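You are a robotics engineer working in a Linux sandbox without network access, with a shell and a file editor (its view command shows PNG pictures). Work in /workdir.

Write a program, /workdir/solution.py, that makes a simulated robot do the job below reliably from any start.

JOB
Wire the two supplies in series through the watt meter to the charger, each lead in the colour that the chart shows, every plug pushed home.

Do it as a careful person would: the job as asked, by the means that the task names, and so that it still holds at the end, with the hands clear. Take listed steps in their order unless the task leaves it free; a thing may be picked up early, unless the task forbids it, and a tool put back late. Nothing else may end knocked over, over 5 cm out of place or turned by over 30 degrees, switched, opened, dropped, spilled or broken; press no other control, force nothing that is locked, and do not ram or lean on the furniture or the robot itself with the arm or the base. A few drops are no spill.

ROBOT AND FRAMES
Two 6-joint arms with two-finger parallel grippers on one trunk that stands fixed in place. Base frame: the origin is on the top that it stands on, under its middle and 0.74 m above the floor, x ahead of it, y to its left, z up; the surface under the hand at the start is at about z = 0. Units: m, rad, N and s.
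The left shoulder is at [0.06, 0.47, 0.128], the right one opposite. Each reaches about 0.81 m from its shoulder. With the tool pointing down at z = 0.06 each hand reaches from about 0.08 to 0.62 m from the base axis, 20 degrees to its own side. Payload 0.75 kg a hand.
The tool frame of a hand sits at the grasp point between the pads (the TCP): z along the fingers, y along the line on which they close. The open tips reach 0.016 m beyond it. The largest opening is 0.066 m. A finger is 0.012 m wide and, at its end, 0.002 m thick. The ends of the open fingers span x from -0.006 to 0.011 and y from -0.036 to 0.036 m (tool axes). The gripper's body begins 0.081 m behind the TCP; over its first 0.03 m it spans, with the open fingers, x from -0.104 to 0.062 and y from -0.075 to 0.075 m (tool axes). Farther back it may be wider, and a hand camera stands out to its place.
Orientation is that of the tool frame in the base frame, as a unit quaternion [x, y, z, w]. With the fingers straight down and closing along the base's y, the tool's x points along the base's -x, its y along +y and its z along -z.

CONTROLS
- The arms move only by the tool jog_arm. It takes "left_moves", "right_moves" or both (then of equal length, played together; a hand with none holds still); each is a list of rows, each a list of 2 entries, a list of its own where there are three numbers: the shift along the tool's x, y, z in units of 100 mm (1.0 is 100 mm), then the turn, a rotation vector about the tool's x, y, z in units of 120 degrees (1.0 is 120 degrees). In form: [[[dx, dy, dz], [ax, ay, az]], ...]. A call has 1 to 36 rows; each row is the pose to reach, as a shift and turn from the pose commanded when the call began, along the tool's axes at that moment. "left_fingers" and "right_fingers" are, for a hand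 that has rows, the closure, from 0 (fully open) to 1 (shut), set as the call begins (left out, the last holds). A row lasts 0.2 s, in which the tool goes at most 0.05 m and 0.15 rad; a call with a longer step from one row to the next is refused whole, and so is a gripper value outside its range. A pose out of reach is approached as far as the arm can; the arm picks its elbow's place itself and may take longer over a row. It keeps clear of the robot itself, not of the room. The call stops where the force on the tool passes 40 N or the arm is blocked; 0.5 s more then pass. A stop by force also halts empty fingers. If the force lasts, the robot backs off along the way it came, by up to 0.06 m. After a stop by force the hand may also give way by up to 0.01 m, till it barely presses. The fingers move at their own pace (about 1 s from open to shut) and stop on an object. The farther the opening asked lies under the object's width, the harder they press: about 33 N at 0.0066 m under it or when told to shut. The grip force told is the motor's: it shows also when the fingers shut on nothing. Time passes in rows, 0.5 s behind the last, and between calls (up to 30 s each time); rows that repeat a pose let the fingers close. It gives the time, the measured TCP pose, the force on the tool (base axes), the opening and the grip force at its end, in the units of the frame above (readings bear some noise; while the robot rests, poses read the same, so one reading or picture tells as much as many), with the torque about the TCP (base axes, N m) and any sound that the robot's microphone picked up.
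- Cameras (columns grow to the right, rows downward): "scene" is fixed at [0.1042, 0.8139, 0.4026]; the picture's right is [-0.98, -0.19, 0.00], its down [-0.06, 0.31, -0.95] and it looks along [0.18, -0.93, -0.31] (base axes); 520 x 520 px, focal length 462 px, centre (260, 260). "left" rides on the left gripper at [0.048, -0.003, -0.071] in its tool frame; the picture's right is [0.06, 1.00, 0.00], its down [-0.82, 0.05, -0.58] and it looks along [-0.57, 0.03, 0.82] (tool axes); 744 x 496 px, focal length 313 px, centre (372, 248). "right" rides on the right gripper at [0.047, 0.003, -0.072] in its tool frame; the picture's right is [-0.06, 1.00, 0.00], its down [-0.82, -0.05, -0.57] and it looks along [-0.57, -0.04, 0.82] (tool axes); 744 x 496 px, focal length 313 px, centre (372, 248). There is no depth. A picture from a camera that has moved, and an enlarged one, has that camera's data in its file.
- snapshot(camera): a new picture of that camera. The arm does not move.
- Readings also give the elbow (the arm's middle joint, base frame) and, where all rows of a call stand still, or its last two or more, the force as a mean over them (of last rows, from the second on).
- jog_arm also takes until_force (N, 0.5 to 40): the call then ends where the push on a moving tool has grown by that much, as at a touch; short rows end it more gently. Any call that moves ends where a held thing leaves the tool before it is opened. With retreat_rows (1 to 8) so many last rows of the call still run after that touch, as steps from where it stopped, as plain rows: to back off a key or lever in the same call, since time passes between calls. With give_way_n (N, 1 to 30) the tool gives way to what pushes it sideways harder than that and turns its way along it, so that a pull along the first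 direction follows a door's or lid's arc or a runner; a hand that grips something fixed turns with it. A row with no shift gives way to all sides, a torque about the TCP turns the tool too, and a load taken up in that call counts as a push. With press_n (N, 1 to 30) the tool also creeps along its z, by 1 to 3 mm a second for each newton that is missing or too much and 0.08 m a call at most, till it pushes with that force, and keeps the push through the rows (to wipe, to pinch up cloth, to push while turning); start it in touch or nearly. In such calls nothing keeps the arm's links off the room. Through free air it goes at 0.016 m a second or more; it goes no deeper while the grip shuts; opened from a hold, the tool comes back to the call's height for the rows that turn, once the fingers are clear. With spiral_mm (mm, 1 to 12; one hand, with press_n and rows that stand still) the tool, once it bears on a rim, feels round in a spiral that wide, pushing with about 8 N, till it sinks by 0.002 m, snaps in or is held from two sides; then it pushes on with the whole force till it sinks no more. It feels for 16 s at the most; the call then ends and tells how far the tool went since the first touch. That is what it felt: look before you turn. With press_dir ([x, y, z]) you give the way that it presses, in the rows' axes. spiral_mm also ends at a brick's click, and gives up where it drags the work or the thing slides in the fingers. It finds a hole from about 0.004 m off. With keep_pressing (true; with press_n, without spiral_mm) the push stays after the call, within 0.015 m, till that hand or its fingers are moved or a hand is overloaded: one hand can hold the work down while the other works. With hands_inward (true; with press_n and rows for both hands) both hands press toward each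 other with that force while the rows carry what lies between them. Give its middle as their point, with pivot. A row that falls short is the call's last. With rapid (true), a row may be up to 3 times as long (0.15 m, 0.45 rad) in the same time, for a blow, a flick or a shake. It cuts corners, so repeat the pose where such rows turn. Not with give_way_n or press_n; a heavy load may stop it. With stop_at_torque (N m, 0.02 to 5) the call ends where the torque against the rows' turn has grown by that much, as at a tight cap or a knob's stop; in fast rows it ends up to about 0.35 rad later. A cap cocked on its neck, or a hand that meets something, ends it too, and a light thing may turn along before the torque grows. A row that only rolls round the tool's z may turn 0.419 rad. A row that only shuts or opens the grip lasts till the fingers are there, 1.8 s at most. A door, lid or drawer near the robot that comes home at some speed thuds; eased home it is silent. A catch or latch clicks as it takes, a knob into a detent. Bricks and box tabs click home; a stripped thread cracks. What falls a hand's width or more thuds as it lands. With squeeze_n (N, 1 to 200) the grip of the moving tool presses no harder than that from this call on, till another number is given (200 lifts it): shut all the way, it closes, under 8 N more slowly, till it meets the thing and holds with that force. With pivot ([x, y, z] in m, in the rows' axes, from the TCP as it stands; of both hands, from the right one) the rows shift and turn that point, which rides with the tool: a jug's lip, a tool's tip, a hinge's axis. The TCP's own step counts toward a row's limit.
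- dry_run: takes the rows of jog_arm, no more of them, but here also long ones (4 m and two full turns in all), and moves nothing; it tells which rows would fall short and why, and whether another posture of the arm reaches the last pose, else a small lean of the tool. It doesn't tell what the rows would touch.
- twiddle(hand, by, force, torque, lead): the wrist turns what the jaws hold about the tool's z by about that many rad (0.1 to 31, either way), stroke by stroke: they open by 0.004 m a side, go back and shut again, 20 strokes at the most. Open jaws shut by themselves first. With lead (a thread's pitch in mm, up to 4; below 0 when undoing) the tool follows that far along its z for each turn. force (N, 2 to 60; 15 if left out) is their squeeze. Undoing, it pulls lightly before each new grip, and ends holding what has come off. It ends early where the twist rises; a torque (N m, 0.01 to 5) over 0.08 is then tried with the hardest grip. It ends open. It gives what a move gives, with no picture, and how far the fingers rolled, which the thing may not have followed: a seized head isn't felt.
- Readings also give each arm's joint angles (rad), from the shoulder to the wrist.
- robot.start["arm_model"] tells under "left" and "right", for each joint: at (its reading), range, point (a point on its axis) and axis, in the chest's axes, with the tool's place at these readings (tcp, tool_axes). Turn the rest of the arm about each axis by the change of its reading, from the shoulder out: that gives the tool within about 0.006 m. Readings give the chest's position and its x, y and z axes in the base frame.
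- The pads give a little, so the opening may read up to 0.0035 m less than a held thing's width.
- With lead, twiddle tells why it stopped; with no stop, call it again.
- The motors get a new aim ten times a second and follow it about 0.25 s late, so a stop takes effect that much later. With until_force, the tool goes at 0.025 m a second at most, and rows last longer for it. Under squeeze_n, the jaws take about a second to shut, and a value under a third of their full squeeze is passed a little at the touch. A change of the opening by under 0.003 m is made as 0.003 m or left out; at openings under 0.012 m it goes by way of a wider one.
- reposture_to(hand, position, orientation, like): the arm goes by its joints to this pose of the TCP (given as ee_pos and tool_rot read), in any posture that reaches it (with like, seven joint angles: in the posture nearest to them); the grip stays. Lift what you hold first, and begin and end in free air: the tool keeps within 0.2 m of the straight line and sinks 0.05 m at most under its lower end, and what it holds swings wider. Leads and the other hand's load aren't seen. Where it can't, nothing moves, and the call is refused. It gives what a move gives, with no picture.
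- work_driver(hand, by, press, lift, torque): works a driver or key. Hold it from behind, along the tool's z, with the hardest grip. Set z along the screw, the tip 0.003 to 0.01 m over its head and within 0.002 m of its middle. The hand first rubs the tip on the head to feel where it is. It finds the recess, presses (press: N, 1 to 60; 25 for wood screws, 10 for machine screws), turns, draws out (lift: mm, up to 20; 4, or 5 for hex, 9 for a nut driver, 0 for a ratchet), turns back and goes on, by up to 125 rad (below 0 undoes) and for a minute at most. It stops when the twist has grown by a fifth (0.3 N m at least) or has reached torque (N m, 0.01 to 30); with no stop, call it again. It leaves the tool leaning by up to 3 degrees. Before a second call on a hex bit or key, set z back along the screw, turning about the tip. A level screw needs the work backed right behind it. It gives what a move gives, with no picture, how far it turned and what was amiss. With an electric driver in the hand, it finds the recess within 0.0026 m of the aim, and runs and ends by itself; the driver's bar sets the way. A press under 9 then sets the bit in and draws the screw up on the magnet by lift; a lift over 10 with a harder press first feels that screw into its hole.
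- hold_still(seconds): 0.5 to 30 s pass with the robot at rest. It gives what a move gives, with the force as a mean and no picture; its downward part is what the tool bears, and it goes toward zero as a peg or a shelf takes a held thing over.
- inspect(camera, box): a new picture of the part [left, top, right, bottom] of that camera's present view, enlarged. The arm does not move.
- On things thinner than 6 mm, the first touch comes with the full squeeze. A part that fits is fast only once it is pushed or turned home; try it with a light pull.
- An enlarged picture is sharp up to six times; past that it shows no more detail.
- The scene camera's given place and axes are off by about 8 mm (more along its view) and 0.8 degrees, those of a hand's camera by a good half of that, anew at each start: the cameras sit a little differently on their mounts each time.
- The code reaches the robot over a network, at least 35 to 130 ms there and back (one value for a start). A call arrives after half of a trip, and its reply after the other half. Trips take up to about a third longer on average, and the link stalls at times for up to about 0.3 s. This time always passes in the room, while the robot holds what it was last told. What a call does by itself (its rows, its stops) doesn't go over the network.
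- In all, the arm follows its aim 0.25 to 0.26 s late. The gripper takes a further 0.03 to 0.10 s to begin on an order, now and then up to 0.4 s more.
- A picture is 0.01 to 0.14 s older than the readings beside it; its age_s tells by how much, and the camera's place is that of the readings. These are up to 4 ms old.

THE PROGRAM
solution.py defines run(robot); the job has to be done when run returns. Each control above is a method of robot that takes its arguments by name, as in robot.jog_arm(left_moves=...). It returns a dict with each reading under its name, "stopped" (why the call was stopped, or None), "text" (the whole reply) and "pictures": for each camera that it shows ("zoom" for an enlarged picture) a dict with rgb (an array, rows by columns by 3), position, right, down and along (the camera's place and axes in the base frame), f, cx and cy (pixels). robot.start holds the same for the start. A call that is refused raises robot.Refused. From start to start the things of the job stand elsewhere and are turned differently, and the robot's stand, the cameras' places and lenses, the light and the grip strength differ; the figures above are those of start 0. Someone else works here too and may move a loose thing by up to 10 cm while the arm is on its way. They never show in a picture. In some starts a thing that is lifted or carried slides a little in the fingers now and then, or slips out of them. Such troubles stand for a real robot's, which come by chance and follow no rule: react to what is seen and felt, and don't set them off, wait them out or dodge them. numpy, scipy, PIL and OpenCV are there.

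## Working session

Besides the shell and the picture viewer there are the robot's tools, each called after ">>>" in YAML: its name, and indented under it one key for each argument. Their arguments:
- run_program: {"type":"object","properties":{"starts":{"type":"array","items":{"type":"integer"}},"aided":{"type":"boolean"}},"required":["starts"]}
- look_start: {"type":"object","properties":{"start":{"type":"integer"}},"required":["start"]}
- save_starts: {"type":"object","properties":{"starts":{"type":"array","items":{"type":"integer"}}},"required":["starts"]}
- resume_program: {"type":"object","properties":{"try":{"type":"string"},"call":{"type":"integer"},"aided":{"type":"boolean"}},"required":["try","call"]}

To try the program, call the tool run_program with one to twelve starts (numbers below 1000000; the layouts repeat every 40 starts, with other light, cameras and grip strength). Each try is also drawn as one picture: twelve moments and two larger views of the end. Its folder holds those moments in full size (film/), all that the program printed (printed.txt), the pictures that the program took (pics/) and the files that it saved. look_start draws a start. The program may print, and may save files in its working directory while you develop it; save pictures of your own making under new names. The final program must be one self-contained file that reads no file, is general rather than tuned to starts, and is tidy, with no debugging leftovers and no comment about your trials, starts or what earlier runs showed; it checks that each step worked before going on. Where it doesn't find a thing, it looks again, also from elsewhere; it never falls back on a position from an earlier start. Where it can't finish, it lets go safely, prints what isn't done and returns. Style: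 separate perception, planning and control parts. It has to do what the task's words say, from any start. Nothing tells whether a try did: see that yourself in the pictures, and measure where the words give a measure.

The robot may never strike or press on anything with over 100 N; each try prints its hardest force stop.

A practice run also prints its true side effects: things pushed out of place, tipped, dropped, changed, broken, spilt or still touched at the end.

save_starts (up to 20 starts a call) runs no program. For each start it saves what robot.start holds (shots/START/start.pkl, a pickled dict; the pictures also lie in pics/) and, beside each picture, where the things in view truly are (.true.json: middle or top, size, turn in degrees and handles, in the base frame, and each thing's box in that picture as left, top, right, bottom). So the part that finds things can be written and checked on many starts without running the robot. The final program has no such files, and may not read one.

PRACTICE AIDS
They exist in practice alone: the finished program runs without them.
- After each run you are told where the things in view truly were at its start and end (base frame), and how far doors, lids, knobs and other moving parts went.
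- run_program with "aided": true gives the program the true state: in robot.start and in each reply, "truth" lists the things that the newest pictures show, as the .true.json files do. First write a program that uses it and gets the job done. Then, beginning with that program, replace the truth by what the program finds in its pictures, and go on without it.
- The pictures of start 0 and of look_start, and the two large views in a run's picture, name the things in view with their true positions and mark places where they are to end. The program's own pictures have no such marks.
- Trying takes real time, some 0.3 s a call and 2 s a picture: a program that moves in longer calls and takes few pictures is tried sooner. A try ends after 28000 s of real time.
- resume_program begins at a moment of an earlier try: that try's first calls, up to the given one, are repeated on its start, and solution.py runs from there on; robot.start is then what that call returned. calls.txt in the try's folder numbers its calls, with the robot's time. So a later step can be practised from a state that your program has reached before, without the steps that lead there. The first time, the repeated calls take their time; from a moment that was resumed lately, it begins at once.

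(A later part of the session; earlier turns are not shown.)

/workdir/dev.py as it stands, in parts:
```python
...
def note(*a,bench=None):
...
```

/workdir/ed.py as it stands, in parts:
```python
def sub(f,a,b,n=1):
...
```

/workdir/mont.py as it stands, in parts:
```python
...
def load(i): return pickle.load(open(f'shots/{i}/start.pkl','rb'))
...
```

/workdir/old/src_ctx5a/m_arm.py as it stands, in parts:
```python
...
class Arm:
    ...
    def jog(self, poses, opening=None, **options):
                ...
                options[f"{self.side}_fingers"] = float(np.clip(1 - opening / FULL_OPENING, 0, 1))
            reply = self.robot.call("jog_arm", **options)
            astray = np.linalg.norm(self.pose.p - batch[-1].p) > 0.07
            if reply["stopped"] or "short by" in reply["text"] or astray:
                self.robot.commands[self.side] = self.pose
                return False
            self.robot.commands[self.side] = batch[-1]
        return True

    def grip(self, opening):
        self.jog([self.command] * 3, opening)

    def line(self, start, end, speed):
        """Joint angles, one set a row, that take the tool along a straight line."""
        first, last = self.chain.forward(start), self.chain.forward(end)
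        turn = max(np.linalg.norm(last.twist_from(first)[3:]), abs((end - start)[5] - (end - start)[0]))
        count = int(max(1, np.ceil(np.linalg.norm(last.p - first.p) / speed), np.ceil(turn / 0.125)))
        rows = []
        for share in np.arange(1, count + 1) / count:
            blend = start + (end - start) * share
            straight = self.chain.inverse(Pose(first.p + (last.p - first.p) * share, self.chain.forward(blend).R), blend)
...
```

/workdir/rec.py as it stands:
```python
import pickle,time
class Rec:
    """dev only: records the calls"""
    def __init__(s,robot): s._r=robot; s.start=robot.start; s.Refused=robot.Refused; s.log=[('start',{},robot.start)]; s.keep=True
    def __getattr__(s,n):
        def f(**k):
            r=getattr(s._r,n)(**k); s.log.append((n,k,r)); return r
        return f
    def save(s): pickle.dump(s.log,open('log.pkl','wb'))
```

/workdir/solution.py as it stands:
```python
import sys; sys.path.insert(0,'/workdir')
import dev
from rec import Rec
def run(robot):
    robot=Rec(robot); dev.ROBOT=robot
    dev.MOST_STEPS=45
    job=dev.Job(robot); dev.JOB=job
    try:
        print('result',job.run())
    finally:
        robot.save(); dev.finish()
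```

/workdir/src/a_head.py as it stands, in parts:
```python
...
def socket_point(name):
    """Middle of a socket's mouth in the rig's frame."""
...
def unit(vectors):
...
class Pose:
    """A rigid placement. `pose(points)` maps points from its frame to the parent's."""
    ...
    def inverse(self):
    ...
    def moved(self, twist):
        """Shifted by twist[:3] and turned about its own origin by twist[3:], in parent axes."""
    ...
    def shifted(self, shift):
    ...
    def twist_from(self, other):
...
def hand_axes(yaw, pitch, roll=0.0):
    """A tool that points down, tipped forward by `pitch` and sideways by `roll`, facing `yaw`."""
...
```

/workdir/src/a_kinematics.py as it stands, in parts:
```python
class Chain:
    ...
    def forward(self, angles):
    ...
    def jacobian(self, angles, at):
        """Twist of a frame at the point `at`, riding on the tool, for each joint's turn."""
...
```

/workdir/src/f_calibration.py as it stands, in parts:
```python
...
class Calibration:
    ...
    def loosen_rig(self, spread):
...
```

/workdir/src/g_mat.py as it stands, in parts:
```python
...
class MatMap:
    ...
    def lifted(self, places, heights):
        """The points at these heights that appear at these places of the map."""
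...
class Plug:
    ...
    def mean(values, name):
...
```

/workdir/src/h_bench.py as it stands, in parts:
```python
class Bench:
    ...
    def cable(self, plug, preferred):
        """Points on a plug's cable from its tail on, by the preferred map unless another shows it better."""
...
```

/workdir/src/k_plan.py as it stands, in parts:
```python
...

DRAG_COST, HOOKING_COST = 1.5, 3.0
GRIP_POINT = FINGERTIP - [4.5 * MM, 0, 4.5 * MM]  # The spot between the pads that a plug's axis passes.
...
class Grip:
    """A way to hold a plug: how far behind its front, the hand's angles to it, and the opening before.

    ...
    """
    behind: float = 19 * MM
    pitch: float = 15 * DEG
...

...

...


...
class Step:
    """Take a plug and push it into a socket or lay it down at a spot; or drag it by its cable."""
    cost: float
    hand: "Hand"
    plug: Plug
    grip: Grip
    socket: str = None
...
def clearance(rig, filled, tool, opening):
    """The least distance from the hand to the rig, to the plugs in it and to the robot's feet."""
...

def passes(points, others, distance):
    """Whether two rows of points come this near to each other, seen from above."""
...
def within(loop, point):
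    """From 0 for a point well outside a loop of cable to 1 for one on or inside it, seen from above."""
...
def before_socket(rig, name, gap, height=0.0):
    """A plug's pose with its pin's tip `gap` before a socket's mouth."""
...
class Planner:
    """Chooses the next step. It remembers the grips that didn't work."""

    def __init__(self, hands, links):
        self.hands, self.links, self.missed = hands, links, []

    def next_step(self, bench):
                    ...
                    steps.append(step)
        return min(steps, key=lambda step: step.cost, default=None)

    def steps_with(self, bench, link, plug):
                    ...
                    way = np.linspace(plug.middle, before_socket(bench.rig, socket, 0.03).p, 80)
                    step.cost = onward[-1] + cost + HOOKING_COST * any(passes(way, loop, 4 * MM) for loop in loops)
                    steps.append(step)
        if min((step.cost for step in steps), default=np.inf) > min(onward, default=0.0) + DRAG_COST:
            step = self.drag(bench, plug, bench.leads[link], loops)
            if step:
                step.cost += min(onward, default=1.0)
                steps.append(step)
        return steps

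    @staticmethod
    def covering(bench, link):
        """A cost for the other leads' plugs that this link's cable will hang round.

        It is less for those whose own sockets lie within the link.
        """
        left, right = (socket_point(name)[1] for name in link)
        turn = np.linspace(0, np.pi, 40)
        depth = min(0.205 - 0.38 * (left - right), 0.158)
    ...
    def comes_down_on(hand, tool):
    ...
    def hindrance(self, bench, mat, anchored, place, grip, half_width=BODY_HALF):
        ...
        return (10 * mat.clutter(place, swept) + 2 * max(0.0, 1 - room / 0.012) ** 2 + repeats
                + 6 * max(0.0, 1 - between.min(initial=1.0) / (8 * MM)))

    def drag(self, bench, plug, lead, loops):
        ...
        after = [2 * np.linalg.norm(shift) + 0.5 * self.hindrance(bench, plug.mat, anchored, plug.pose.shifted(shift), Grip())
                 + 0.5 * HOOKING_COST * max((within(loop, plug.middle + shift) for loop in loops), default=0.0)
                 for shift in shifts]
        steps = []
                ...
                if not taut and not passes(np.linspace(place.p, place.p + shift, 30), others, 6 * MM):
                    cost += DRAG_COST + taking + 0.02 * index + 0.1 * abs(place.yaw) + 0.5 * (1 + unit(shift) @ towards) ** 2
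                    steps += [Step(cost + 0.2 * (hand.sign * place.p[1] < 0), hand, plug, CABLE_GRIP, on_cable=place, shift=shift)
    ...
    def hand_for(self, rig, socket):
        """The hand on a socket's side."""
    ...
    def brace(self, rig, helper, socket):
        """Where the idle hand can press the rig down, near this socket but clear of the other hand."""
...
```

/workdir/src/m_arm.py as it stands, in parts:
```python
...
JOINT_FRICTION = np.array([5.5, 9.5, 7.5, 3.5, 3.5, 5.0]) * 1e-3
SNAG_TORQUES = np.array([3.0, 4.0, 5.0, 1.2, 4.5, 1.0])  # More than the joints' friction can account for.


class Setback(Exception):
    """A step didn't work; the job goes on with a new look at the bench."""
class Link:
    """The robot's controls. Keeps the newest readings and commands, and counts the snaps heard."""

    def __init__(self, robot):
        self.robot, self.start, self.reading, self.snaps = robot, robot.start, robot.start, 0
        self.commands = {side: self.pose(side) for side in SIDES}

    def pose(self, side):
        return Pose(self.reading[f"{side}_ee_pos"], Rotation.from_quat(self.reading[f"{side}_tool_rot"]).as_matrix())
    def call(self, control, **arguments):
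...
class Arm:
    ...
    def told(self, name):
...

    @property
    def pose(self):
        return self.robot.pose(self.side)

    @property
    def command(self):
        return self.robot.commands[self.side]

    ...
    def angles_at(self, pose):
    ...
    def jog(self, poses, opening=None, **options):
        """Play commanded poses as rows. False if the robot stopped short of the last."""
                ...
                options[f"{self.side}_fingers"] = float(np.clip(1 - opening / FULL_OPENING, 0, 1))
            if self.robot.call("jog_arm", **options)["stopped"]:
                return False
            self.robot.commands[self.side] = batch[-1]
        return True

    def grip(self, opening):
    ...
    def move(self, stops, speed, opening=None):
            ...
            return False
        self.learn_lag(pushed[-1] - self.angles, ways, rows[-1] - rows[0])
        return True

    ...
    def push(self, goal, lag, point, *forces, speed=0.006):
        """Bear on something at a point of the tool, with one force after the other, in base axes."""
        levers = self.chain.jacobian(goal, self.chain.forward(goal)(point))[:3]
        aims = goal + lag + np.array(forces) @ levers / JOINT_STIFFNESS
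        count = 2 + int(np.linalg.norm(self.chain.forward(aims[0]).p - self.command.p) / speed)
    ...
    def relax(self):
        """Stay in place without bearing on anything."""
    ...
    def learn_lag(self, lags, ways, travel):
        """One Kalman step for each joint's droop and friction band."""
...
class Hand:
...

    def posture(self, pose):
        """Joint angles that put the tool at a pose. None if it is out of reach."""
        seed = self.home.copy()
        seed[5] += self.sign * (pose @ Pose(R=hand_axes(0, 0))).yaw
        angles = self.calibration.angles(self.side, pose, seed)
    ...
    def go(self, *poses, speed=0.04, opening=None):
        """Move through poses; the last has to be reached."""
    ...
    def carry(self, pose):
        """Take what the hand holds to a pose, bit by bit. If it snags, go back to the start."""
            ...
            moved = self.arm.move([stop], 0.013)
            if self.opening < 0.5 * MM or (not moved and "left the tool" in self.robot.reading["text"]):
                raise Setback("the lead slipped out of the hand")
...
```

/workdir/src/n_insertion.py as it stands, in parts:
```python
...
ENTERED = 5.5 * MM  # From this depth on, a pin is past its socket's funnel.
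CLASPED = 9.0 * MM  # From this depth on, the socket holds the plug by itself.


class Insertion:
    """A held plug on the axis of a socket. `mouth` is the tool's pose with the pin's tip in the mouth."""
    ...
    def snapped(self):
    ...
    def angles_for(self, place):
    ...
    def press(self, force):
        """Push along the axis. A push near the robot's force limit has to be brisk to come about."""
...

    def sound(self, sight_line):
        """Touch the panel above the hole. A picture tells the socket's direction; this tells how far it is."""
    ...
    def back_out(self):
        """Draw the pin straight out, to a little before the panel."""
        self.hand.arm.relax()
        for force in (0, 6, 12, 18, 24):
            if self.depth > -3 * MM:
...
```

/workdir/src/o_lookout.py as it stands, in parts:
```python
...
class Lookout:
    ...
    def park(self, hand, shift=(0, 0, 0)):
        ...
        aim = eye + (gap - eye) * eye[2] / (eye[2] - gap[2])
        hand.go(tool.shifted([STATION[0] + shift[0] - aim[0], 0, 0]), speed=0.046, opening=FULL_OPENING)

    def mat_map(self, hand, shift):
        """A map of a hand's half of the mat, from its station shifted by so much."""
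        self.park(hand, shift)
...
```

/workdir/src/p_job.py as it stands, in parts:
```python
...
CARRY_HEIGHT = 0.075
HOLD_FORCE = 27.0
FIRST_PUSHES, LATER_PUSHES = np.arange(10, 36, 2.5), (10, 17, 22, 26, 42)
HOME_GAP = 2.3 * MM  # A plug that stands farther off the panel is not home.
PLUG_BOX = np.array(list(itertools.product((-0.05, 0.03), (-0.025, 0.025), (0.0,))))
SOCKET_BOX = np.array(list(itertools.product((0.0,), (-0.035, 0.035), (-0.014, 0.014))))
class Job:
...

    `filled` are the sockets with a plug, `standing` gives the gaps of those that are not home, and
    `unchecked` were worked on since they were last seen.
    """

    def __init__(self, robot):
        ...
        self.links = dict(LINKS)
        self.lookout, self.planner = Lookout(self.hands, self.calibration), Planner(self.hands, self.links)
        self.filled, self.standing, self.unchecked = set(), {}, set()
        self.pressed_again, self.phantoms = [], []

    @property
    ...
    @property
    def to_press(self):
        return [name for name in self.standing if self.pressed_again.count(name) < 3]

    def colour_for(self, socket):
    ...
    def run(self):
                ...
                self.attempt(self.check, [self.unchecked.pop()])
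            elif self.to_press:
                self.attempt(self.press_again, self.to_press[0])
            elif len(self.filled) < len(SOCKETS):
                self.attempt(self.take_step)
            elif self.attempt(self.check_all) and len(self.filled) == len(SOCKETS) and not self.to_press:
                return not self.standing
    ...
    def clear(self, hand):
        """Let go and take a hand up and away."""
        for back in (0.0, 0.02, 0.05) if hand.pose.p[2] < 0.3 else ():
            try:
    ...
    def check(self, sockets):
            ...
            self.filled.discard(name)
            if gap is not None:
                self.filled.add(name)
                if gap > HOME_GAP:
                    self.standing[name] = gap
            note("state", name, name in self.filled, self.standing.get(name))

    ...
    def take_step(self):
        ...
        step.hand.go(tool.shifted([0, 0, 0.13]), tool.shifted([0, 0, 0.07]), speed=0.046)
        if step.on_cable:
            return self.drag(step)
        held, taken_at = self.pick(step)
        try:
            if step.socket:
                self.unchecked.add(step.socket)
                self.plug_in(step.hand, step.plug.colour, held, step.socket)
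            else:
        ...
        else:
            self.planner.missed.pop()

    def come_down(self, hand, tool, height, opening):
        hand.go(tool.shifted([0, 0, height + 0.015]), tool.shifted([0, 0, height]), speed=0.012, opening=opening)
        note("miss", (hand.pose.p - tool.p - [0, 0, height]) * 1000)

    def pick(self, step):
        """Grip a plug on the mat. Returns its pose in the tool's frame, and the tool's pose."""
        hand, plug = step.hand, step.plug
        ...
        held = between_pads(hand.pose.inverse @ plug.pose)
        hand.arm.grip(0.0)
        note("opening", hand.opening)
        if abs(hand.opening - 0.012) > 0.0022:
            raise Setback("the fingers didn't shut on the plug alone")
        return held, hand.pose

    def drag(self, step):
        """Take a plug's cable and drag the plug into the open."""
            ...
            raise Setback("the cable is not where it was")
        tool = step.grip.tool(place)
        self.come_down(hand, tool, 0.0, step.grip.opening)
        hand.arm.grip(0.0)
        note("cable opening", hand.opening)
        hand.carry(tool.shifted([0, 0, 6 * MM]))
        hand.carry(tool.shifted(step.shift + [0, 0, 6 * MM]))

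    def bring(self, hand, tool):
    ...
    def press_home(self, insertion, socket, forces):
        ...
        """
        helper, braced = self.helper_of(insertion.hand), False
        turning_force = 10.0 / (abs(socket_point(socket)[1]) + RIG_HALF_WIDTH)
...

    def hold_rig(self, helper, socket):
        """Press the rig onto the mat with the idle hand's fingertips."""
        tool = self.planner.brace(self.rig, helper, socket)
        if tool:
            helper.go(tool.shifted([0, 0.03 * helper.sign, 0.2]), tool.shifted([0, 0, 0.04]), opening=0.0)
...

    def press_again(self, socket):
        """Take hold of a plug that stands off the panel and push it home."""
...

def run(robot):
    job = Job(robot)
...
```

```bash
cd /workdir && grep -l "out of reach" runs/*/calls.txt | head; head -c 600 runs/021_start150/calls.txt; cat > tmp/x.py <<'E'
import pickle,glob,re
for f in sorted(glob.glob('runs/02[01]_start*/log.pkl')):
    L=pickle.load(open(f,'rb'))
    for n,(nm,k,r) in enumerate(L):
        if 'out of reach' in r.get('text','') or 'short' in r.get('text',''):
            rows=len(k.get('left_moves') or k.get('right_moves') or [])
            print(f[5:17],n,rows,[l for l in r['text'].split('\n') if 'short' in l][0][:260], r.get('stopped'), [x for x in r if 'reach' in x or 'short' in x])
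E
python3 - < tmp/x.py; df -h /workdir | tail -1
```

```text
1 4.2 s jog_arm
2 6.5 s jog_arm
3 6.6 s snapshot
4 8.3 s jog_arm
5 8.6 s snapshot
6 10.2 s jog_arm
7 10.4 s snapshot
8 13.2 s jog_arm
9 13.3 s snapshot
10 17.2 s jog_arm
11 17.4 s snapshot
12 19.4 s jog_arm
13 19.5 s snapshot
14 21.7 s jog_arm
15 21.9 s snapshot
16 23.8 s jog_arm
17 28.9 s jog_arm
18 33.4 s jog_arm
19 33.6 s snapshot
20 35.3 s jog_arm
21 35.4 s snapshot
22 37.1 s jog_arm
23 37.2 s snapshot
24 39.8 s jog_arm
25 39.9 s snapshot
26 42.1 s jog_arm
27 42.3 s snapshot
28 44.4 s jog_arm
29 44.5 s snapshot
30 46.7 s jog_arm
31 46.9 s snapshot
32 48.8 s jog_arm
33 54.1 s jog_arm
34 55.021_start150 647 8 left hand out of reach, approached as far as the arm can: row 3 (row 3: the arm would meet the robot's body; short by 0.012 m and 0.105 rad) None ['left hand out of reach, approached as far as the arm can']
021_start150 649 8 left hand out of reach, approached as far as the arm can: row 5 (row 5: the arm would meet the robot's body; short by 0.003 m and 0.0 rad) None ['left hand out of reach, approached as far as the arm can']
021_start150 662 11 left hand out of reach, approached as far as the arm can: row 6 (row 6: the arm would meet the robot's body; short by 0.009 m and 0.017 rad) None ['left hand out of reach, approached as far as the arm can']
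021_start150 676 13 left hand out of reach, approached as far as the arm can: row 7 (row 7: the arm would meet the robot's body; short by 0.01 m and 0.017 rad) None ['left hand out of reach, approached as far as the arm can']
021_start150 682 5 left hand out of reach, approached as far as the arm can: row 1 (row 1: the arm is stretched; short by 0.029 m and 0.07 rad) None ['left hand out of reach, approached as far as the arm can']
021_start150 688 27 left hand out of reach, approached as far as the arm can: row 1 (row 1: the arm is stretched; short by 0.031 m and 0.087 rad) None ['left hand out of reach, approached as far as the arm can']
021_start150 690 36 left hand out of reach, approached as far as the arm can: row 8 (row 8: joint 6 at its end (1 is at the shoulder); short by 0.01 m and 0.035 rad) None ['left hand out of reach, approached as far as the arm can']
021_start150 693 17 left hand out of reach, approached as far as the arm can: row 11 (row 11: joint 6 at its end (1 is at the shoulder); short by 0.038 m and 0.14 rad) None ['left hand out of reach, approached as far as the arm can']
021_start150 699 36 left hand out of reach, approached as far as the arm can: row 3 (row 3: joint 6 at its end (1 is at the shoulder); short by 0.008 m and 0.035 rad) None ['left hand out of reach, approached as far as the arm can']
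021_start150 702 36 left hand out of reach, approached as far as the arm can: row 8 (row 8: joint 5 at its end (1 is at the shoulder); short by 0.011 m and 0.07 rad) None ['left hand out of reach, approached as far as the arm can']
021_start150 705 8 left hand out of reach, approached as far as the arm can: row 2 (row 2: joint 5 at its end (1 is at the shoulder); short by 0.008 m and 0.017 rad) None ['left hand out of reach, approached as far as the arm can']
021_start150 707 24 left hand out of reach, approached as far as the arm can: row 1 (row 1: joint 5 at its end (1 is at the shoulder); short by 0.047 m and 0.07 rad) None ['left hand out of reach, approached as far as the arm can']
021_start150 714 25 left hand out of reach, approached as far as the arm can: row 20 (row 20: joint 6 at its end (1 is at the shoulder); short by 0.029 m and 0.052 rad) None ['left hand out of reach, approached as far as the arm can']
021_start150 716 36 left hand out of reach, approached as far as the arm can: row 1 (row 1: joint 6 at its end (1 is at the shoulder); short by 0.005 m and 0.052 rad) None ['left hand out of reach, approached as far as the arm can']
021_start150 717 18 left hand out of reach, approached as far as the arm can: row 5 (row 5: joint 6 at its end (1 is at the shoulder); short by 0.014 m and 0.105 rad) None ['left hand out of reach, approached as far as the arm can']
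021_start150 718 36 left hand out of reach, approached as far as the arm can: row 29 (row 29: joint 6 at its end (1 is at the shoulder); short by 0.007 m and 0.07 rad) None ['left hand out of reach, approached as far as the arm can']
021_start150 719 27 left hand out of reach, approached as far as the arm can: row 1 (row 1: joint 6 at its end (1 is at the shoulder); short by 0.006 m and 0.07 rad) None ['left hand out of reach, approached as far as the arm can']
021_start150 725 14 left hand out of reach, approached as far as the arm can: row 1 (row 1: joint 6 at its end (1 is at the shoulder); short by 0.027 m and 0.07 rad) None ['left hand out of reach, approached as far as the arm can']
021_start150 731 13 left hand out of reach, approached as far as the arm can: row 1 (row 1: joint 6 at its end (1 is at the shoulder); short by 0.033 m and 0.07 rad) None ['left hand out of reach, approached as far as the arm can']
021_start150 737 24 left hand out of reach, approached as far as the arm can: row 1 (row 1: joint 6 at its end (1 is at the shoulder); short by 0.022 m and 0.052 rad) None ['left hand out of reach, approached as far as the arm can']
021_start150 739 21 left hand out of reach, approached as far as the arm can: row 1 (row 1: joint 6 at its end (1 is at the shoulder); short by 0.016 m and 0.105 rad) None ['left hand out of reach, approached as far as the arm can']
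021_start150 740 15 left hand out of reach, approached as far as the arm can: row 1 (row 1: joint 6 at its end (1 is at the shoulder); short by 0.036 m and 0.087 rad) None ['left hand out of reach, approached as far as the arm can']
021_start150 746 14 left hand out of reach, approached as far as the arm can: row 1 (row 1: joint 6 at its end (1 is at the shoulder); short by 0.034 m and 0.087 rad) None ['left hand out of reach, approached as far as the arm can']
021_start150 752 16 left hand out of reach, approached as far as the arm can: row 1 (row 1: joint 6 at its end (1 is at the shoulder); short by 0.031 m and 0.07 rad) None ['left hand out of reach, approached as far as the arm can']
021_start150 758 28 left hand out of reach, approached as far as the arm can: row 1 (row 1: joint 6 at its end (1 is at the shoulder); short by 0.009 m and 0.035 rad) None ['left hand out of reach, approached as far as the arm can']
021_start150 760 36 left hand out of reach, approached as far as the arm can: row 1 (row 1: joint 6 at its end (1 is at the shoulder); short by 0.015 m and 0.122 rad) None ['left hand out of reach, approached as far as the arm can']
021_start150 763 36 left hand out of reach, approached as far as the arm can: row 1 (row 1: joint 6 at its end (1 is at the shoulder); short by 0.014 m and 0.14 rad) None ['left hand out of reach, approached as far as the arm can']
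021_start150 764 3 left hand out of reach, approached as far as the arm can: row 3 (row 3: joint 6 at its end (1 is at the shoulder); short by 0.007 m and 0.035 rad) None ['left hand out of reach, approached as far as the arm can']
021_start150 766 36 left hand out of reach, approached as far as the arm can: row 1 (row 1: joint 6 at its end (1 is at the shoulder); short by 0.011 m and 0.122 rad) None ['left hand out of reach, approached as far as the arm can']
021_start150 769 36 left hand out of reach, approached as far as the arm can: row 1 (row 1: joint 6 at its end (1 is at the shoulder); short by 0.008 m and 0.105 rad) None ['left hand out of reach, approached as far as the arm can']
021_start150 772 36 left hand out of reach, approached as far as the arm can: row 4 (row 4: joint 6 at its end (1 is at the shoulder); short by 0.011 m and 0.14 rad) None ['left hand out of reach, approached as far as the arm can']
021_start150 773 2 left hand out of reach, approached as far as the arm can: row 2 (row 2: joint 6 at its end (1 is at the shoulder); short by 0.007 m and 0.035 rad) None ['left hand out of reach, approached as far as the arm can']
021_start150 775 31 left hand out of reach, approached as far as the arm can: row 1 (row 1: joint 6 at its end (1 is at the shoulder); short by 0.009 m and 0.105 rad) None ['left hand out of reach, approached as far as the arm can']
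021_start150 776 20 left hand out of reach, approached as far as the arm can: row 1 (row 1: joint 6 at its end (1 is at the shoulder); short by 0.021 m and 0.07 rad) None ['left hand out of reach, approached as far as the arm can']
021_start150 782 19 left hand out of reach, approached as far as the arm can: row 1 (row 1: joint 6 at its end (1 is at the shoulder); short by 0.022 m and 0.07 rad) None ['left hand out of reach, approached as far as the arm can']
021_start150 788 20 left hand out of reach, approached as far as the arm can: row 1 (row 1: joint 6 at its end (1 is at the shoulder); short by 0.035 m and 0.087 rad) None ['left hand out of reach, approached as far as the arm can']
021_start150 794 28 left hand out of reach, approached as far as the arm can: row 2 (row 2: joint 6 at its end (1 is at the shoulder); short by 0.046 m and 0.105 rad) None ['left hand out of reach, approached as far as the arm can']
021_start150 796 27 left hand out of reach, approached as far as the arm can: row 2 (row 2: joint 6 at its end (1 is at the shoulder); short by 0.017 m and 0.105 rad) None ['left hand out of reach, approached as far as the arm can']
021_start150 808 19 left hand out of reach, approached as far as the arm can: row 16 (row 16: the arm would meet the robot's body; short by 0.017 m and 0.0 rad) None ['left hand out of reach, approached as far as the arm can']
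021_start150 810 12 left hand out of reach, approached as far as the arm can: row 1 (row 1: the arm would meet the robot's body; short by 0.012 m and 0.122 rad) None ['left hand out of reach, approached as far as the arm can']
021_start150 815 7 left hand out of reach, approached as far as the arm can: row 2 (row 2: the arm is stretched; short by 0.036 m and 0.087 rad) None ['left hand out of reach, approached as far as the arm can']
021_start150 821 21 left hand out of reach, approached as far as the arm can: row 1 (row 1: the arm is stretched; short by 0.036 m and 0.122 rad) None ['left hand out of reach, approached as far as the arm can']
021_start150 823 36 left hand out of reach, approached as far as the arm can: row 1 (row 1: the arm is stretched; short by 0.045 m and 0.105 rad) None ['left hand out of reach, approached as far as the arm can']
021_start150 826 12 left hand out of reach, approached as far as the arm can: row 5 (row 5: the arm is stretched; short by 0.021 m and 0.035 rad) None ['left hand out of reach, approached as far as the arm can']
021_start150 827 14 left hand out of reach, approached as far as the arm can: row 1 (row 1: the arm is stretched; short by 0.046 m and 0.087 rad) None ['left hand out of reach, approached as far as the arm can']
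021_start150 833 16 left hand out of reach, approached as far as the arm can: row 1 (row 1: the arm is stretched; short by 0.019 m and 0.087 rad) None ['left hand out of reach, approached as far as the arm can']
021_start150 839 16 left hand out of reach, approached as far as the arm can: row 3 (row 3: the arm is stretched; short by 0.035 m and 0.122 rad) None ['left hand out of reach, approached as far as the arm can']
021_start150 845 24 left hand out of reach, approached as far as the arm can: row 1 (row 1: the arm is stretched; short by 0.015 m and 0.087 rad) None ['left hand out of reach, approached as far as the arm can']
/dev/vda        252G  9.5G   72G  12% /
```

```bash
cd /workdir && cp -r src old/src_ctx6 && cat > tmp/x.py <<'E'
from ed import sub
# ---- falling short ----
sub('m_arm.py','''    """The robot's controls. Keeps the newest readings and commands, and counts the snaps heard."""
''','''    """The robot's controls. Keeps the newest readings and commands, and counts the snaps heard.

    `astray` are the sides whose command is only roughly known, since a move fell short.
    """
''')
sub('m_arm.py','''        self.commands = {side: self.pose(side) for side in SIDES}

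    def pose''','''        self.commands, self.astray = {side: self.pose(side) for side in SIDES}, set()

    def pose''')
sub('m_arm.py','''            self.commands = {side: self.pose(side) for side in SIDES}
        return reply''','''            self.commands, self.astray = {side: self.pose(side) for side in SIDES}, set()
        return reply''')
sub('m_arm.py','''            if self.robot.call("jog_arm", **options)["stopped"]:
                return False
            self.robot.commands[self.side] = batch[-1]
        return True
''','''            reply = self.robot.call("jog_arm", **options)
            if reply["stopped"]:
                return False
            if "out of reach" in reply["text"]:
                note("SHORT", self.pose.p * 1000)
                self.robot.commands[self.side] = self.chain.forward(self.angles + self.lag[:, 0])
                self.robot.astray.add(self.side)
                return False
            self.robot.commands[self.side] = batch[-1]
        return True

    def renew_command(self):
        """Make a command that is only roughly known exact again. The hand has to be in free air."""
        if self.side in self.robot.astray:
            self.robot.call("reposture_to", hand=self.side, position=self.command.p.tolist(),
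                            orientation=Rotation.from_matrix(self.command.R).as_quat().tolist(),
                            like=list(self.told("joint angles")))
            self.robot.astray.discard(self.side)
''')
sub('m_arm.py','''        self.learn_lag(pushed[-1] - self.angles, ways, rows[-1] - rows[0])
''','''        if self.side not in self.robot.astray:
            self.learn_lag(pushed[-1] - self.angles, ways, rows[-1] - rows[0])
''')
sub('m_arm.py','''        """Bear on something at a point of the tool, with one force after the other, in base axes."""
        levers = self.chain.jacobian(goal, self.chain.forward(goal)(point))[:3]
''','''        """Bear on something at a point of the tool, with one force or wrench after the other, in base axes."""
        levers = self.chain.jacobian(goal, self.chain.forward(goal)(point))[:len(forces[0])]
''')
sub('m_arm.py','''        seed = self.home.copy()
''','''        if room_from_robot(pose.p) < 0:
            return None
        seed = self.home.copy()
''')
sub('o_lookout.py','''speed=0.046, opening=FULL_OPENING)

    def mat_map''','''speed=0.046, opening=FULL_OPENING)
        hand.arm.renew_command()

    def mat_map''')
sub('k_plan.py','''def passes(''','''def room_from_robot(point):
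    """How much nearer to the robot's own body a hand at this point could come."""
    return min(np.linalg.norm(point[:2] - middle) - radius - 0.066 for middle, radius in ROBOT_FEET)


def passes(''')
# ---- planner ----
sub('k_plan.py','behind: float = 19 * MM','behind: float = 22 * MM')
sub('k_plan.py','''    """Take a plug and push it into a socket or lay it down at a spot; or drag it by its cable."""
''','''    """Take a plug and push it into a socket or lay it down at a spot; or drag it by its cable.

    `shift` is how the hand slides over the mat once it has gripped.
    """
''')
sub('k_plan.py','''    """Chooses the next step. It remembers the grips that didn't work."""

    def __init__(self, hands, links):
        self.hands, self.links, self.missed = hands, links, []
''','''    """Chooses the next step. It remembers the grips that didn't work and the colours that were dragged."""

    def __init__(self, hands):
        self.hands, self.missed, self.dragged = hands, [], []
''')
sub('k_plan.py','''        return min(steps, key=lambda step: step.cost, default=None)
''','''        step = min(steps, key=lambda step: step.cost, default=None)
        if step and not step.on_cable:
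            step.shift = self.way_back(bench, step)
        return step

    def way_back(self, bench, step):
        """How a gripped plug can slide backwards, so that its pin hooks no cable when it is lifted."""
        tool, back = step.grip.tool(step.plug.pose), -unit(step.plug.pose.R[:, 0] * [1, 1, 0])
        for length in (0.03, 0.02, 0.01):
            end, tail = tool.shifted(length * back), bench.rig.inverse(step.plug.tail + length * back)
            if (clearance(bench.rig, bench.seated, end, 2 * BODY_HALF) > 4 * MM and room_from_robot(end.p) > 0.015
                    and (tail[0] < -0.01 or abs(tail[1]) > RIG_HALF_WIDTH + 0.01) and self.comes_down_on(step.hand, end)):
                return length * back
        return np.zeros(3)
''')
sub('k_plan.py','''                    step.cost = onward[-1] + cost + HOOKING_COST * any(passes(way, loop, 4 * MM) for loop in loops)
                    steps.append(step)
        if min((step.cost for step in steps), default=np.inf) > min(onward, default=0.0) + DRAG_COST:
            step = self.drag(bench, plug, bench.leads[link], loops)
            if step:
                step.cost += min(onward, default=1.0)
''','''                    step.cost = onward[-1] + cost + max((1 + HOOKING_COST * within(loop, plug.middle) for loop in loops
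                                                         if passes(way, loop, 4 * MM)), default=0.0)
                    steps.append(step)
        dragging = DRAG_COST + 0.6 * self.dragged.count(plug.colour)
        if min((step.cost for step in steps), default=np.inf) > min(onward, default=0.0) + dragging:
            step = self.drag(bench, plug, bench.leads[link], loops)
            if step:
                step.cost += min(onward, default=1.0) + dragging
''')
sub('k_plan.py','DRAG_COST, HOOKING_COST = 1.5, 3.0','DRAG_COST, HOOKING_COST = 1.5, 2.0')
sub('k_plan.py','''                 + 0.5 * HOOKING_COST * max((within(loop, plug.middle + shift) for loop in loops), default=0.0)
''','''                 + 0.75 * HOOKING_COST * max((within(loop, plug.middle + shift) for loop in loops), default=0.0)
                 + 30 * max(0.0, 0.04 - room_from_robot(plug.middle + shift)) + 30 * max(0.0, 0.15 - (plug.middle + shift)[0])
''')
sub('k_plan.py','cost += DRAG_COST + taking +','cost += taking +')
sub('k_plan.py','''                + 6 * max(0.0, 1 - between.min(initial=1.0) / (8 * MM)))''','''                + 6 * max(0.0, 1 - between.min(initial=1.0) / (8 * MM)) + 50 * max(0.0, 0.02 - room_from_robot(tool.p)))''')
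# ---- insertion ----
sub('n_insertion.py','''holds the plug by itself.
''','''holds the plug by itself.
# Wrenches that rock a plug in its socket, in the rig's axes.
ROCKINGS = ([0, 0, 6, 0, 0, 0], [0, 4, 0, 0, 0, 0], [0, 0, 0, 0, 0, 0.4], [0, 0, 0, 0, 0.4, 0])
''')
sub('n_insertion.py','''    @property
    def lag(self):''','''    @property
    def at_end(self):
        """Whether the plug has snapped in, or the hand has gone too far to push on."""
        return self.snapped or self.depth > PIN_LENGTH + 6 * MM

    @property
    def lag(self):''')
sub('n_insertion.py','''    def sound(self''','''    def rock(self, force, rocking):
        """Push along the axis and rock the plug to and fro once, which frees a pin that sticks."""
        swing = np.sin(np.r_[0, 0, np.linspace(0, 2 * np.pi, 7)])
        wrenches = (np.outer(swing, rocking) + [force, 0, 0, 0, 0, 0]) @ np.kron(np.eye(2), self.axes.T)
        went_on = self.hand.arm.push(self.angles_for([self.depth + 1 * MM, 0, 0]), self.lag, self.tip, *wrenches)
        note("push", "%g-rock" % force, self.place * 1000, np.round(self.hand.arm.told("wrist_force")), self.hand.robot.snaps, went_on)

    def sound(self''')
sub('n_insertion.py','for force in (0, 6, 12, 18, 24):','for force in (0, 6, 12, 18, 24, 30):')
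# ---- job ----
sub('p_job.py','''HOME_GAP = 2.3 * MM  # A plug that stands farther off the panel is not home.
''','''# A plug that is seen farther off the panel is not home: one that was heard to snap in, and any other.
SNAPPED_GAP, UNSNAPPED_GAP = 2.3 * MM, 1.0 * MM
''')
sub('p_job.py','''    `filled` are the sockets with a plug, `standing` gives the gaps of those that are not home, and
    `unchecked` were worked on since they were last seen.
''','''    `filled` are the sockets with a plug, `snapped` those where it was heard to snap in, `standing`
    gives the gaps of those that are not home, and `unchecked` were worked on since they were last seen.
''')
sub('p_job.py','Planner(self.hands, self.links)','Planner(self.hands)')
sub('p_job.py','''        self.filled, self.standing, self.unchecked = set(), {}, set()
        self.pressed_again, self.phantoms = [], []
''','''        self.filled, self.snapped, self.standing, self.unchecked = set(), set(), {}, set()
        self.mended, self.phantoms = [], []
''')
sub('p_job.py','''    def to_press(self):
        return [name for name in self.standing if self.pressed_again.count(name) < 3]
''','''    def to_mend(self):
        return [name for name in self.standing if self.mended.count(name) < (2 if name in self.snapped else 5)]
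''')
sub('p_job.py','''            elif self.to_press:
                self.attempt(self.press_again, self.to_press[0])
''','''            elif self.to_mend:
                self.attempt(self.mend, self.to_mend[0])
''')
sub('p_job.py','and not self.to_press:','and not self.to_mend:')
sub('p_job.py','''            if gap is not None:
                self.filled.add(name)
                if gap > HOME_GAP:
                    self.standing[name] = gap
''','''            if gap is None:
                self.snapped.discard(name)
            else:
                self.filled.add(name)
                if gap > (SNAPPED_GAP if name in self.snapped else UNSNAPPED_GAP):
                    self.standing[name] = gap
''')
sub('p_job.py','''        if step.on_cable:
            return self.drag(step)
        held, taken_at = self.pick(step)
        try:
''','''        if step.on_cable:
            self.planner.dragged.append(step.plug.colour)
            return self.drag(step)
        held = self.pick(step)
        taken_at = step.hand.pose
        try:
''')
sub('p_job.py','''        else:
            self.planner.missed.pop()
''','''        else:
            self.planner.missed.pop()
            if step.socket:
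                self.planner.dragged.clear()
''')
sub('p_job.py','''        """Grip a plug on the mat. Returns its pose in the tool's frame, and the tool's pose."""''','''        """Grip a plug on the mat and slide it back. Returns its pose in the tool's frame."""''')
sub('p_job.py','''        return held, hand.pose

''','''        if step.shift.any():
            hand.carry(hand.pose.shifted(step.shift + [0, 0, 3 * MM]))
        return held

''')
sub('p_job.py','''        tool = step.grip.tool(place)
        self.come_down(hand, tool, 0.0, step.grip.opening)
        hand.arm.grip(0.0)
        note("cable opening", hand.opening)
        hand.carry(tool.shifted([0, 0, 6 * MM]))
        hand.carry(tool.shifted(step.shift + [0, 0, 6 * MM]))
''','''        self.come_down(hand, step.grip.tool(place), 0.0, step.grip.opening)
        for height in (0.0, 0.011, 0.022):
            tool = step.grip.tool(place).shifted([0, 0, height])
            if height:
                hand.arm.grip(step.grip.opening)
                hand.go(tool, speed=0.006)
            hand.arm.grip(0.0)
            note("cable opening", hand.opening)
            if hand.opening > HOLDING:
                break
        hand.carry(tool.shifted([0, 0, 6 * MM]))
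        hand.carry(tool.shifted(step.shift + [0, 0, 6 * MM]))
''')
sub('m_arm.py','self.opening < 0.5 * MM','self.opening < HOLDING')
sub('m_arm.py','''can account for.
''','''can account for.
HOLDING = 0.5 * MM  # Fingers that shut farther than this hold nothing.
''')
s=open('/workdir/src/p_job.py').read()
a=s.index('        helper, braced = self.helper_of(insertion.hand), False'); b=s.index('    def hold_rig')
s=s[:a]+'''        helper, borne = self.helper_of(insertion.hand), 0.0
        turning_force = 10.0 / (abs(socket_point(socket)[1]) + RIG_HALF_WIDTH)
        try:
            for force in forces:
                if insertion.at_end:
                    break
                if force > turning_force or insertion.depth > PIN_LENGTH:
                    self.hold_rig(helper, socket)
                if not insertion.press(force):
                    break
                borne = force
            for rocking in ROCKINGS:
                if insertion.depth > CLASPED and not insertion.at_end:
                    insertion.rock(min(borne, ROCKING_FORCE), rocking)
            if insertion.snapped:
                self.snapped.add(socket)
            return insertion.snapped or insertion.depth > CLASPED
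        finally:
            shift = max(0.0, insertion.depth - PIN_LENGTH)
            insertion.hand.arm.relax()
            self.calibration.loosen_rig(np.array([0.5 * MM, 0.3 * MM, 0.1 * DEG]) * (1 + shift / MM))
            self.free_rig(helper)

'''+s[b:]
s=s.replace('''        """Press the rig onto the mat with the idle hand's fingertips."""
        tool = self.planner.brace(self.rig, helper, socket)
''','''        """Press the rig onto the mat with the idle hand's fingertips, unless they are there already."""
        tool = helper.parked and self.planner.brace(self.rig, helper, socket)
''')
a=s.index('    def press_again'); b=s.index('def run(robot)')
s=s[:a]+'''    def free_rig(self, helper):
        if not helper.parked:
            helper.arm.relax()
            self.lookout.park(helper)

    def mend(self, socket):
        """Take hold of a plug that stands off the panel and push it home. If that didn't help, pull it out."""
        note("AGAIN", socket, self.standing[socket])
        in_vain = socket not in self.snapped and self.mended.count(socket) % 2
        self.mended.append(socket)
        self.unchecked.add(socket)
        hand, gap = self.planner.hand_for(self.rig, socket), self.standing[socket]
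        plug = before_socket(self.rig, socket, gap - PIN_LENGTH)
        tool = Grip(behind=23 * MM).tool(plug)
        hand.go(tool.shifted([0, 0, 0.1]))
        self.come_down(hand, tool, 0.0, 0.024)
        tip = (hand.pose.inverse @ plug)(PIN_TIP)
        self.shut_on_plug(hand)
        insertion = Insertion(hand, self.rig.R, tip, hand.pose.shifted(self.rig.R[:, 0] * (gap - PIN_LENGTH)))
        if in_vain:
            self.pull_out(insertion, socket)
        else:
            self.press_home(insertion, socket, LATER_PUSHES)

    def pull_out(self, insertion, socket):
        """Draw a plug out of its socket and lay it on the mat before it."""
        hand, helper = insertion.hand, self.helper_of(insertion.hand)
        try:
            self.hold_rig(helper, socket)
            insertion.back_out()
        finally:
            self.calibration.loosen_rig([2 * MM, 1 * MM, 0.4 * DEG])
            self.free_rig(helper)
        if insertion.depth > 0:
            raise Setback("the plug didn't come out")
        away = insertion.mouth.shifted(-0.05 * self.rig.R[:, 0])
        hand.carry(away)
        self.lay_down(hand, away.shifted([0, 0, BODY_HALF - SOCKET_HEIGHT]))


'''+s[b:]
s=s.replace('''        hand.arm.grip(0.0)
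        note("opening", hand.opening)
        if abs(hand.opening - 0.012) > 0.0022:
            raise Setback("the fingers didn't shut on the plug alone")
''','''        self.shut_on_plug(hand)
''')
s=s.replace('''    def pick(self, step):''','''    @staticmethod
    def shut_on_plug(hand):
        hand.arm.grip(0.0)
        note("opening", hand.opening)
        if abs(hand.opening - 0.012) > 0.0022:
            raise Setback("the fingers didn't shut on the plug alone")

    def pick(self, step):''')
s=s.replace('HOLD_FORCE = 27.0','HOLD_FORCE, ROCKING_FORCE = 27.0, 30.0')
s=s.replace('for back in (0.0, 0.02, 0.05) if hand.pose.p[2] < 0.3 else ():','for back in () if hand.parked else (0.0, 0.02, 0.05):')
open('/workdir/src/p_job.py','w').write(s)
sub('m_arm.py','''    def posture(self, pose):''','''    @property
    def parked(self):
        return self.arm.pose.p[2] > 0.3

    def posture(self, pose):''')
E
python3 - < tmp/x.py && python3 -c "import dev" && cat > exp5.py <<'E'
import sys; sys.path.insert(0,'/workdir')
from dev import *
def txt(r): return [l for l in r['text'].split('\n') if not l.startswith(('left_','right_','chest'))]
def run(robot):
    job=Job(robot); link=job.robot; h=job.hands[0]; arm=h.arm; out=[]
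    def lagp(tag): print(tag,(arm.command.twist_from(arm.pose)*np.repeat([1000,1/DEG],3)).round(1), (arm.angles_at(arm.command)-arm.angles).round(4)*1000,link.astray)
    def tour():
        job.lookout.park(h); lagp('park')
        for P in (Pose([0.22,0.2,0.15],hand_axes(0,15*DEG)),Pose([0.35,0.0,0.1],hand_axes(0.3,15*DEG)),Pose([0.3,0.35,0.1],hand_axes(-0.5,15*DEG))):
            h.go(P); lagp('  at'); print('     miss',(P.twist_from(h.pose)*np.repeat([1000,1/DEG],3)).round(1))
    job.lookout.park(job.hands[1]); tour(); tour()
    h.go(Pose([0.2,0.3,0.1],hand_axes(0,15*DEG))); lagp('near')
    ok=arm.jog([arm.command.shifted([-0.02*k,0.008*k,0]) for k in range(1,9)]); print(txt(link.reading)); lagp('short')
    job.clear(h); print(txt(link.reading)); tour(); tour()
    ok=arm.jog([arm.command.moved(np.r_[0,0,0.002*k,0,0,0.14*k]) for k in range(1,30)]); print(txt(link.reading)); lagp('short')
    job.clear(h); print(txt(link.reading)); tour(); tour()
E
cp exp5.py solution.py
```

```text
(no output)
```

>>> run_program:
  starts: [0]
  aided: true

```text
start 0: the program ran to its end; ended at 113 s after 35 calls; force stops 0; side effects: none; picture: runs/029_start0/film.png
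truly, at the start (base frame, m): yellow lead middle [0.201, 0.079, 0.004]; yellow banana plug middle [0.279, 0.15, 0.007], turned -65.0 degrees; yellow banana plug middle [0.306, 0.095, 0.007], turned -64.0 degrees; black lead middle [0.111, 0.238, 0.003]; black banana plug middle [0.213, 0.269, 0.007], turned -90.0 degrees; black banana plug middle [0.213, 0.207, 0.007], turned -90.0 degrees; red lead middle [0.22, -0.107, 0.003]; red banana plug middle [0.324, -0.084, 0.007], turned -94.0 degrees; red banana plug middle [0.32, -0.146, 0.007], turned -94.0 degrees; black lead middle [0.191, 0.023, 0.004]; black banana plug middle [0.298, 0.028, 0.007], turned -103.0 degrees; black banana plug middle [0.282, -0.032, 0.007], turned -104.0 degrees; red lead middle [0.15, -0.267, 0.003]; red banana plug middle [0.242, -0.215, 0.007], turned -77.0 degrees; red banana plug middle [0.256, -0.275, 0.007], turned -77.0 degrees; charging rig middle [0.467, 0.022, 0.043], turned -90.0 degrees
truly, at the end (base frame, m): yellow lead middle [0.201, 0.079, 0.004]; yellow banana plug middle [0.279, 0.15, 0.007], turned -65.0 degrees; yellow banana plug middle [0.306, 0.095, 0.007], turned -64.0 degrees; black lead middle [0.111, 0.238, 0.003]; black banana plug middle [0.213, 0.269, 0.007], turned -90.0 degrees; black banana plug middle [0.213, 0.207, 0.007], turned -90.0 degrees; red lead middle [0.22, -0.107, 0.003]; red banana plug middle [0.324, -0.084, 0.007], turned -94.0 degrees; red banana plug middle [0.32, -0.146, 0.007], turned -94.0 degrees; black lead middle [0.191, 0.023, 0.004]; black banana plug middle [0.298, 0.028, 0.007], turned -103.0 degrees; black banana plug middle [0.282, -0.032, 0.007], turned -104.0 degrees; red lead middle [0.15, -0.267, 0.003]; red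 banana plug middle [0.242, -0.215, 0.007], turned -77.0 degrees; red banana plug middle [0.256, -0.275, 0.007], turned -77.0 degrees; charging rig middle [0.467, 0.022, 0.043], turned -90.0 degrees
9.4] set()
0 SHORT [107.7 338.0 101.0]
['time_s: 40.2', "left hand out of reach, approached as far as the arm can: row 5 (row 5: the arm would meet the robot's body; short by 0.004 m and 0.0 rad)", "left joints allow a turn about the tool's z of: [4.712, -1.222]"]
short [-0.1 -2.   1.4  0.1  0.1 -0.1] [-3.3  8.1 -9.2  2.5  1.4 -7. ] {'left'}
['time_s: 46.0']
park [-1.5  0.3  4.9 -0.7 -0.8 -0.3] [-0.2 -3.8 -9.1  4.  -2.7 -5. ] set()
  at [ 0.7 -1.6  5.7 -0.9 -0.6  0.4] [  2.2 -10.1  -7.9  -4.    2.4  10.8] set()
     miss [-0.4  0.8  3.7 -0.5 -0.5  0.6]
  at [-2.2  0.9 10.5 -1.3 -0.6  0. ] [  2.8 -35.7  30.7  -0.3 -17.6   8.3] set()
     miss [-2.7  2.5  4.1 -0.6 -0.1 -0.1]
  at [ 1.4 -1.4  3.4 -0.7 -1.1 -0.1] [ -0.1 -12.9   2.3   4.4 -12.   -3.2] set()
     miss [ 0.4 -0.3 -1.1 -0.1  0.1 -0.3]
park [-1.8  3.1  4.  -0.6 -0.6  0.1] [ -7.1 -12.5   2.7   5.1  -2.4  -5.3] set()
  at [-1.  -3.   3.8 -0.5 -0.5  0. ] [ 9.7 -3.1 -8.8 -4.8  2.8 11.3] set()
     miss [-1.5 -3.8  0.5  0.2 -0.4 -0.1]
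  at [ 3.1 -0.1  9.1 -1.  -0.8  0.1] [ -3.1 -16.    0.1  -5.4  -5.7   0. ] set()
     miss [ 4.4  2.2  4.5 -0.5 -0.4  0.1]
  at [ 4.2 -1.5  4.6 -0.3 -0.8 -0.3] [ -2.5  -1.6 -12.6   1.4  -1.4  -8.5] set()
     miss [ 2.3 -1.7 -0.  -0.   0.3 -0.3]
0 SHORT [298.2 353.0 143.4]
['time_s: 79.7', 'left hand out of reach, approached as far as the arm can: row 23 (row 23: joint 6 at its end (1 is at the shoulder); short by 0.002 m and 0.122 rad)', "left joints allow a turn about the tool's z of: [6.109, 0.0]"]
short [ 3.1 -1.   3.7 -0.6 -0.8 -0.2] [ -2.3  -5.6 -10.2   0.5  -2.   -6.5] {'left'}
['time_s: 84.1']
park [-2.4  2.5  7.6 -1.1 -1.2  0. ] [ -4.7 -12.8  -6.7   5.   -6.   -5.4] set()
  at [-0.5 -0.1  2.  -0.6 -0.2 -0.1] [ 1.  -9.6  3.6  0.3 -5.8  1.2] set()
     miss [-1.9  1.9 -3.3  0.3  0.1  0. ]
  at [ 4.8 -0.9 10.  -1.3 -0.7 -0. ] [ -6.6 -13.3  -8.5  -1.4  -5.2  -6. ] set()
     miss [ 4.7  0.1  5.4 -0.6 -0.4  0.1]
  at [ 0.1 -3.2  5.8 -0.5 -1.2 -0.3] [ 13.8 -19.1  -1.5  -5.8  -2.8  12.4] set()
     miss [-3.6 -3.2  0.1  0.   0.1 -0.3]
park [-2.   1.5  7.  -0.9 -0.6  0.4] [ -2.   -7.1 -12.5   3.4  -2.3   7.4] set()
  at [ 0.1 -2.6  5.  -0.9 -0.3 -0.3] [ 1.9 -8.4 -7.8  1.6 -2.  -3.8] set()
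     miss [-1.   0.8 -1.4  0.4  0.1 -0.8]
  at [ 3.5  0.4  9.8 -1.  -0.6  0.1] [ -5.3 -15.5  -3.5  -2.2  -1.6  -3.7] set()
     miss [ 3.5  3.2  2.5  0.1 -0.2  0.3]
  at [-0.4 -2.5  5.7 -0.5 -1.2 -0.3] [ 10.2 -21.2   0.3  -2.1  -1.6   6.5] set()
     miss [-2.9 -2.6  0.2 -0.1 -0.  -0.3]
```

```bash
cd /workdir && head -20 runs/029_start0/printed.txt; cat runs/029_start0/calls.txt | tr '\n' ';'
```

```text
park [ 0.5 -2.3 -2.3  0.5  0.2 -0.2] [ 8.4  8.4 -4.5 -6.9  2.9  2.1] set()
  at [-0.9 -1.4  0.8 -0.   0.5 -0.1] [-1.1  3.7 -8.3 10.3  6.2 -7.6] set()
     miss [-0.3 -0.   1.4 -0.4  0.7  0.3]
  at [ 1.8  0.1 -1.2 -0.3 -0.  -0.3] [ -3.7  -2.3   8.1   1.7 -12.9  -5.8] set()
     miss [ 2.7  0.8 -0.6 -0.5 -0.3 -0. ]
  at [-0.4 -1.1 -1.9  0.8  0.3  0.1] [ 14.9  10.4  -3.5 -19.5   3.4  26.3] set()
     miss [-0.6 -1.4 -1.8  0.9  0.4  0.2]
park [ 0.5 -4.5  2.7  0.2 -0.1 -0.1] [ 15.3  18.4 -32.2 -10.    6.6  16.1] set()
  at [ 0.6 -0.5 -0.7  0.1  0.2 -0. ] [-3.2  4.2 -2.3  3.4 -0.7 -5. ] set()
     miss [ 0.9  4.9 -2.5  0.   0.7 -0. ]
  at [-0.9  1.5 -1.2 -0.2  0.2 -0.3] [ -1.6 -11.6  24.2   4.9 -15.8  -3.6] set()
     miss [-0.2  3.7 -0.8 -0.1  0.3 -0.5]
  at [ 0.9  2.2  0.7  0.4 -0.2  0.1] [ -3.3  -1.2  -1.9 -10.1   3.9   3.1] set()
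     miss [-0.2  3.2 -0.8  0.9  0.4  0.1]
near [ 0.8 -2.1 -1.7  0.6  0.6 -0.1] [ -3.5  20.9 -10.5   6.4   1.5  -9.4] set()
0 SHORT [107.7 338.0 101.0]
['time_s: 40.2', "left hand out of reach, approached as far as the arm can: row 5 (row 5: the arm would meet the robot's body; short by 0.004 m and 0.0 rad)", "left joints allow a turn about the tool's z of: [4.712, -1.222]"]
short [-0.1 -2.   1.4  0.1  0.1 -0.1] [-3.3  8.1 -9.2  2.5  1.4 -7. ] {'left'}
['time_s: 46.0']
park [-1.5  0.3  4.9 -0.7 -0.8 -0.3] [-0.2 -3.8 -9.1  4.  -2.7 -5. ] set()
1 4.2 s jog_arm;2 8.4 s jog_arm;3 13.3 s jog_arm;4 15.9 s jog_arm;5 18.9 s jog_arm;6 20.5 s jog_arm;7 25.6 s jog_arm;8 30.6 s jog_arm;9 33.2 s jog_arm;10 36.2 s jog_arm;11 38.6 s jog_arm;12 40.2 s jog_arm;13 45.2 s jog_arm;14 46.0 s reposture_to;15 47.4 s jog_arm;16 52.1 s jog_arm;17 54.7 s jog_arm;18 57.7 s jog_arm;19 59.2 s jog_arm;20 64.2 s jog_arm;21 69.0 s jog_arm;22 71.6 s jog_arm;23 74.5 s jog_arm;24 79.7 s jog_arm;25 83.3 s jog_arm;26 84.1 s reposture_to;27 85.4 s jog_arm;28 90.2 s jog_arm;29 92.8 s jog_arm;30 95.8 s jog_arm;31 97.5 s jog_arm;32 102.7 s jog_arm;33 107.5 s jog_arm;34 110.1 s jog_arm;35 113.0 s jog_arm;
```

```bash
cd /workdir && cat > exp5.py <<'E'
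import sys; sys.path.insert(0,'/workdir')
from dev import *
def txt(r): return [l for l in r['text'].split('\n') if not l.startswith(('left_','right_','chest'))]
def run(robot):
    job=Job(robot); link=job.robot; h=job.hands[0]; arm=h.arm; out=[]
    def lag(): return (arm.command.twist_from(arm.pose)*np.repeat([1000,1/DEG],3)).round(1)
    def tour(tag):
        L=[]
        for k in range(2):
            job.lookout.park(h); L.append(lag())
            for P in (Pose([0.22,0.2,0.15],hand_axes(0,15*DEG)),Pose([0.35,0.0,0.1],hand_axes(0.3,15*DEG)),Pose([0.3,0.35,0.1],hand_axes(-0.5,15*DEG))):
                h.go(P); L.append(lag())
        print(tag,np.mean(L,0),np.std(L,0))
    def short():
        h.go(Pose([0.2,0.3,0.1],hand_axes(0,15*DEG)))
        arm.jog([arm.command.shifted([-0.02*k,0.008*k,0]) for k in range(1,9)]); link.astray.clear()
        job.lookout.park(h)
    job.lookout.park(job.hands[1]); tour('normal')
    short(); tour('approx')
    short(); c=arm.command; print('before',lag())
    r=link.call("reposture_to", hand='left', position=c.p.tolist(),orientation=Rotation.from_matrix(c.R).as_quat().tolist(),like=list(arm.told("joint angles")))
    print('after',lag(),txt(r)); link.commands['left']=arm.pose; tour('repost+measured')
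    short()
    ok=arm.jog([arm.command.shifted([0,0,-0.005*k]) for k in range(1,9)],until_force=0.5); print(ok,txt(link.reading)); tour('until')
E
cp exp5.py solution.py
```

```text
(no output)
```

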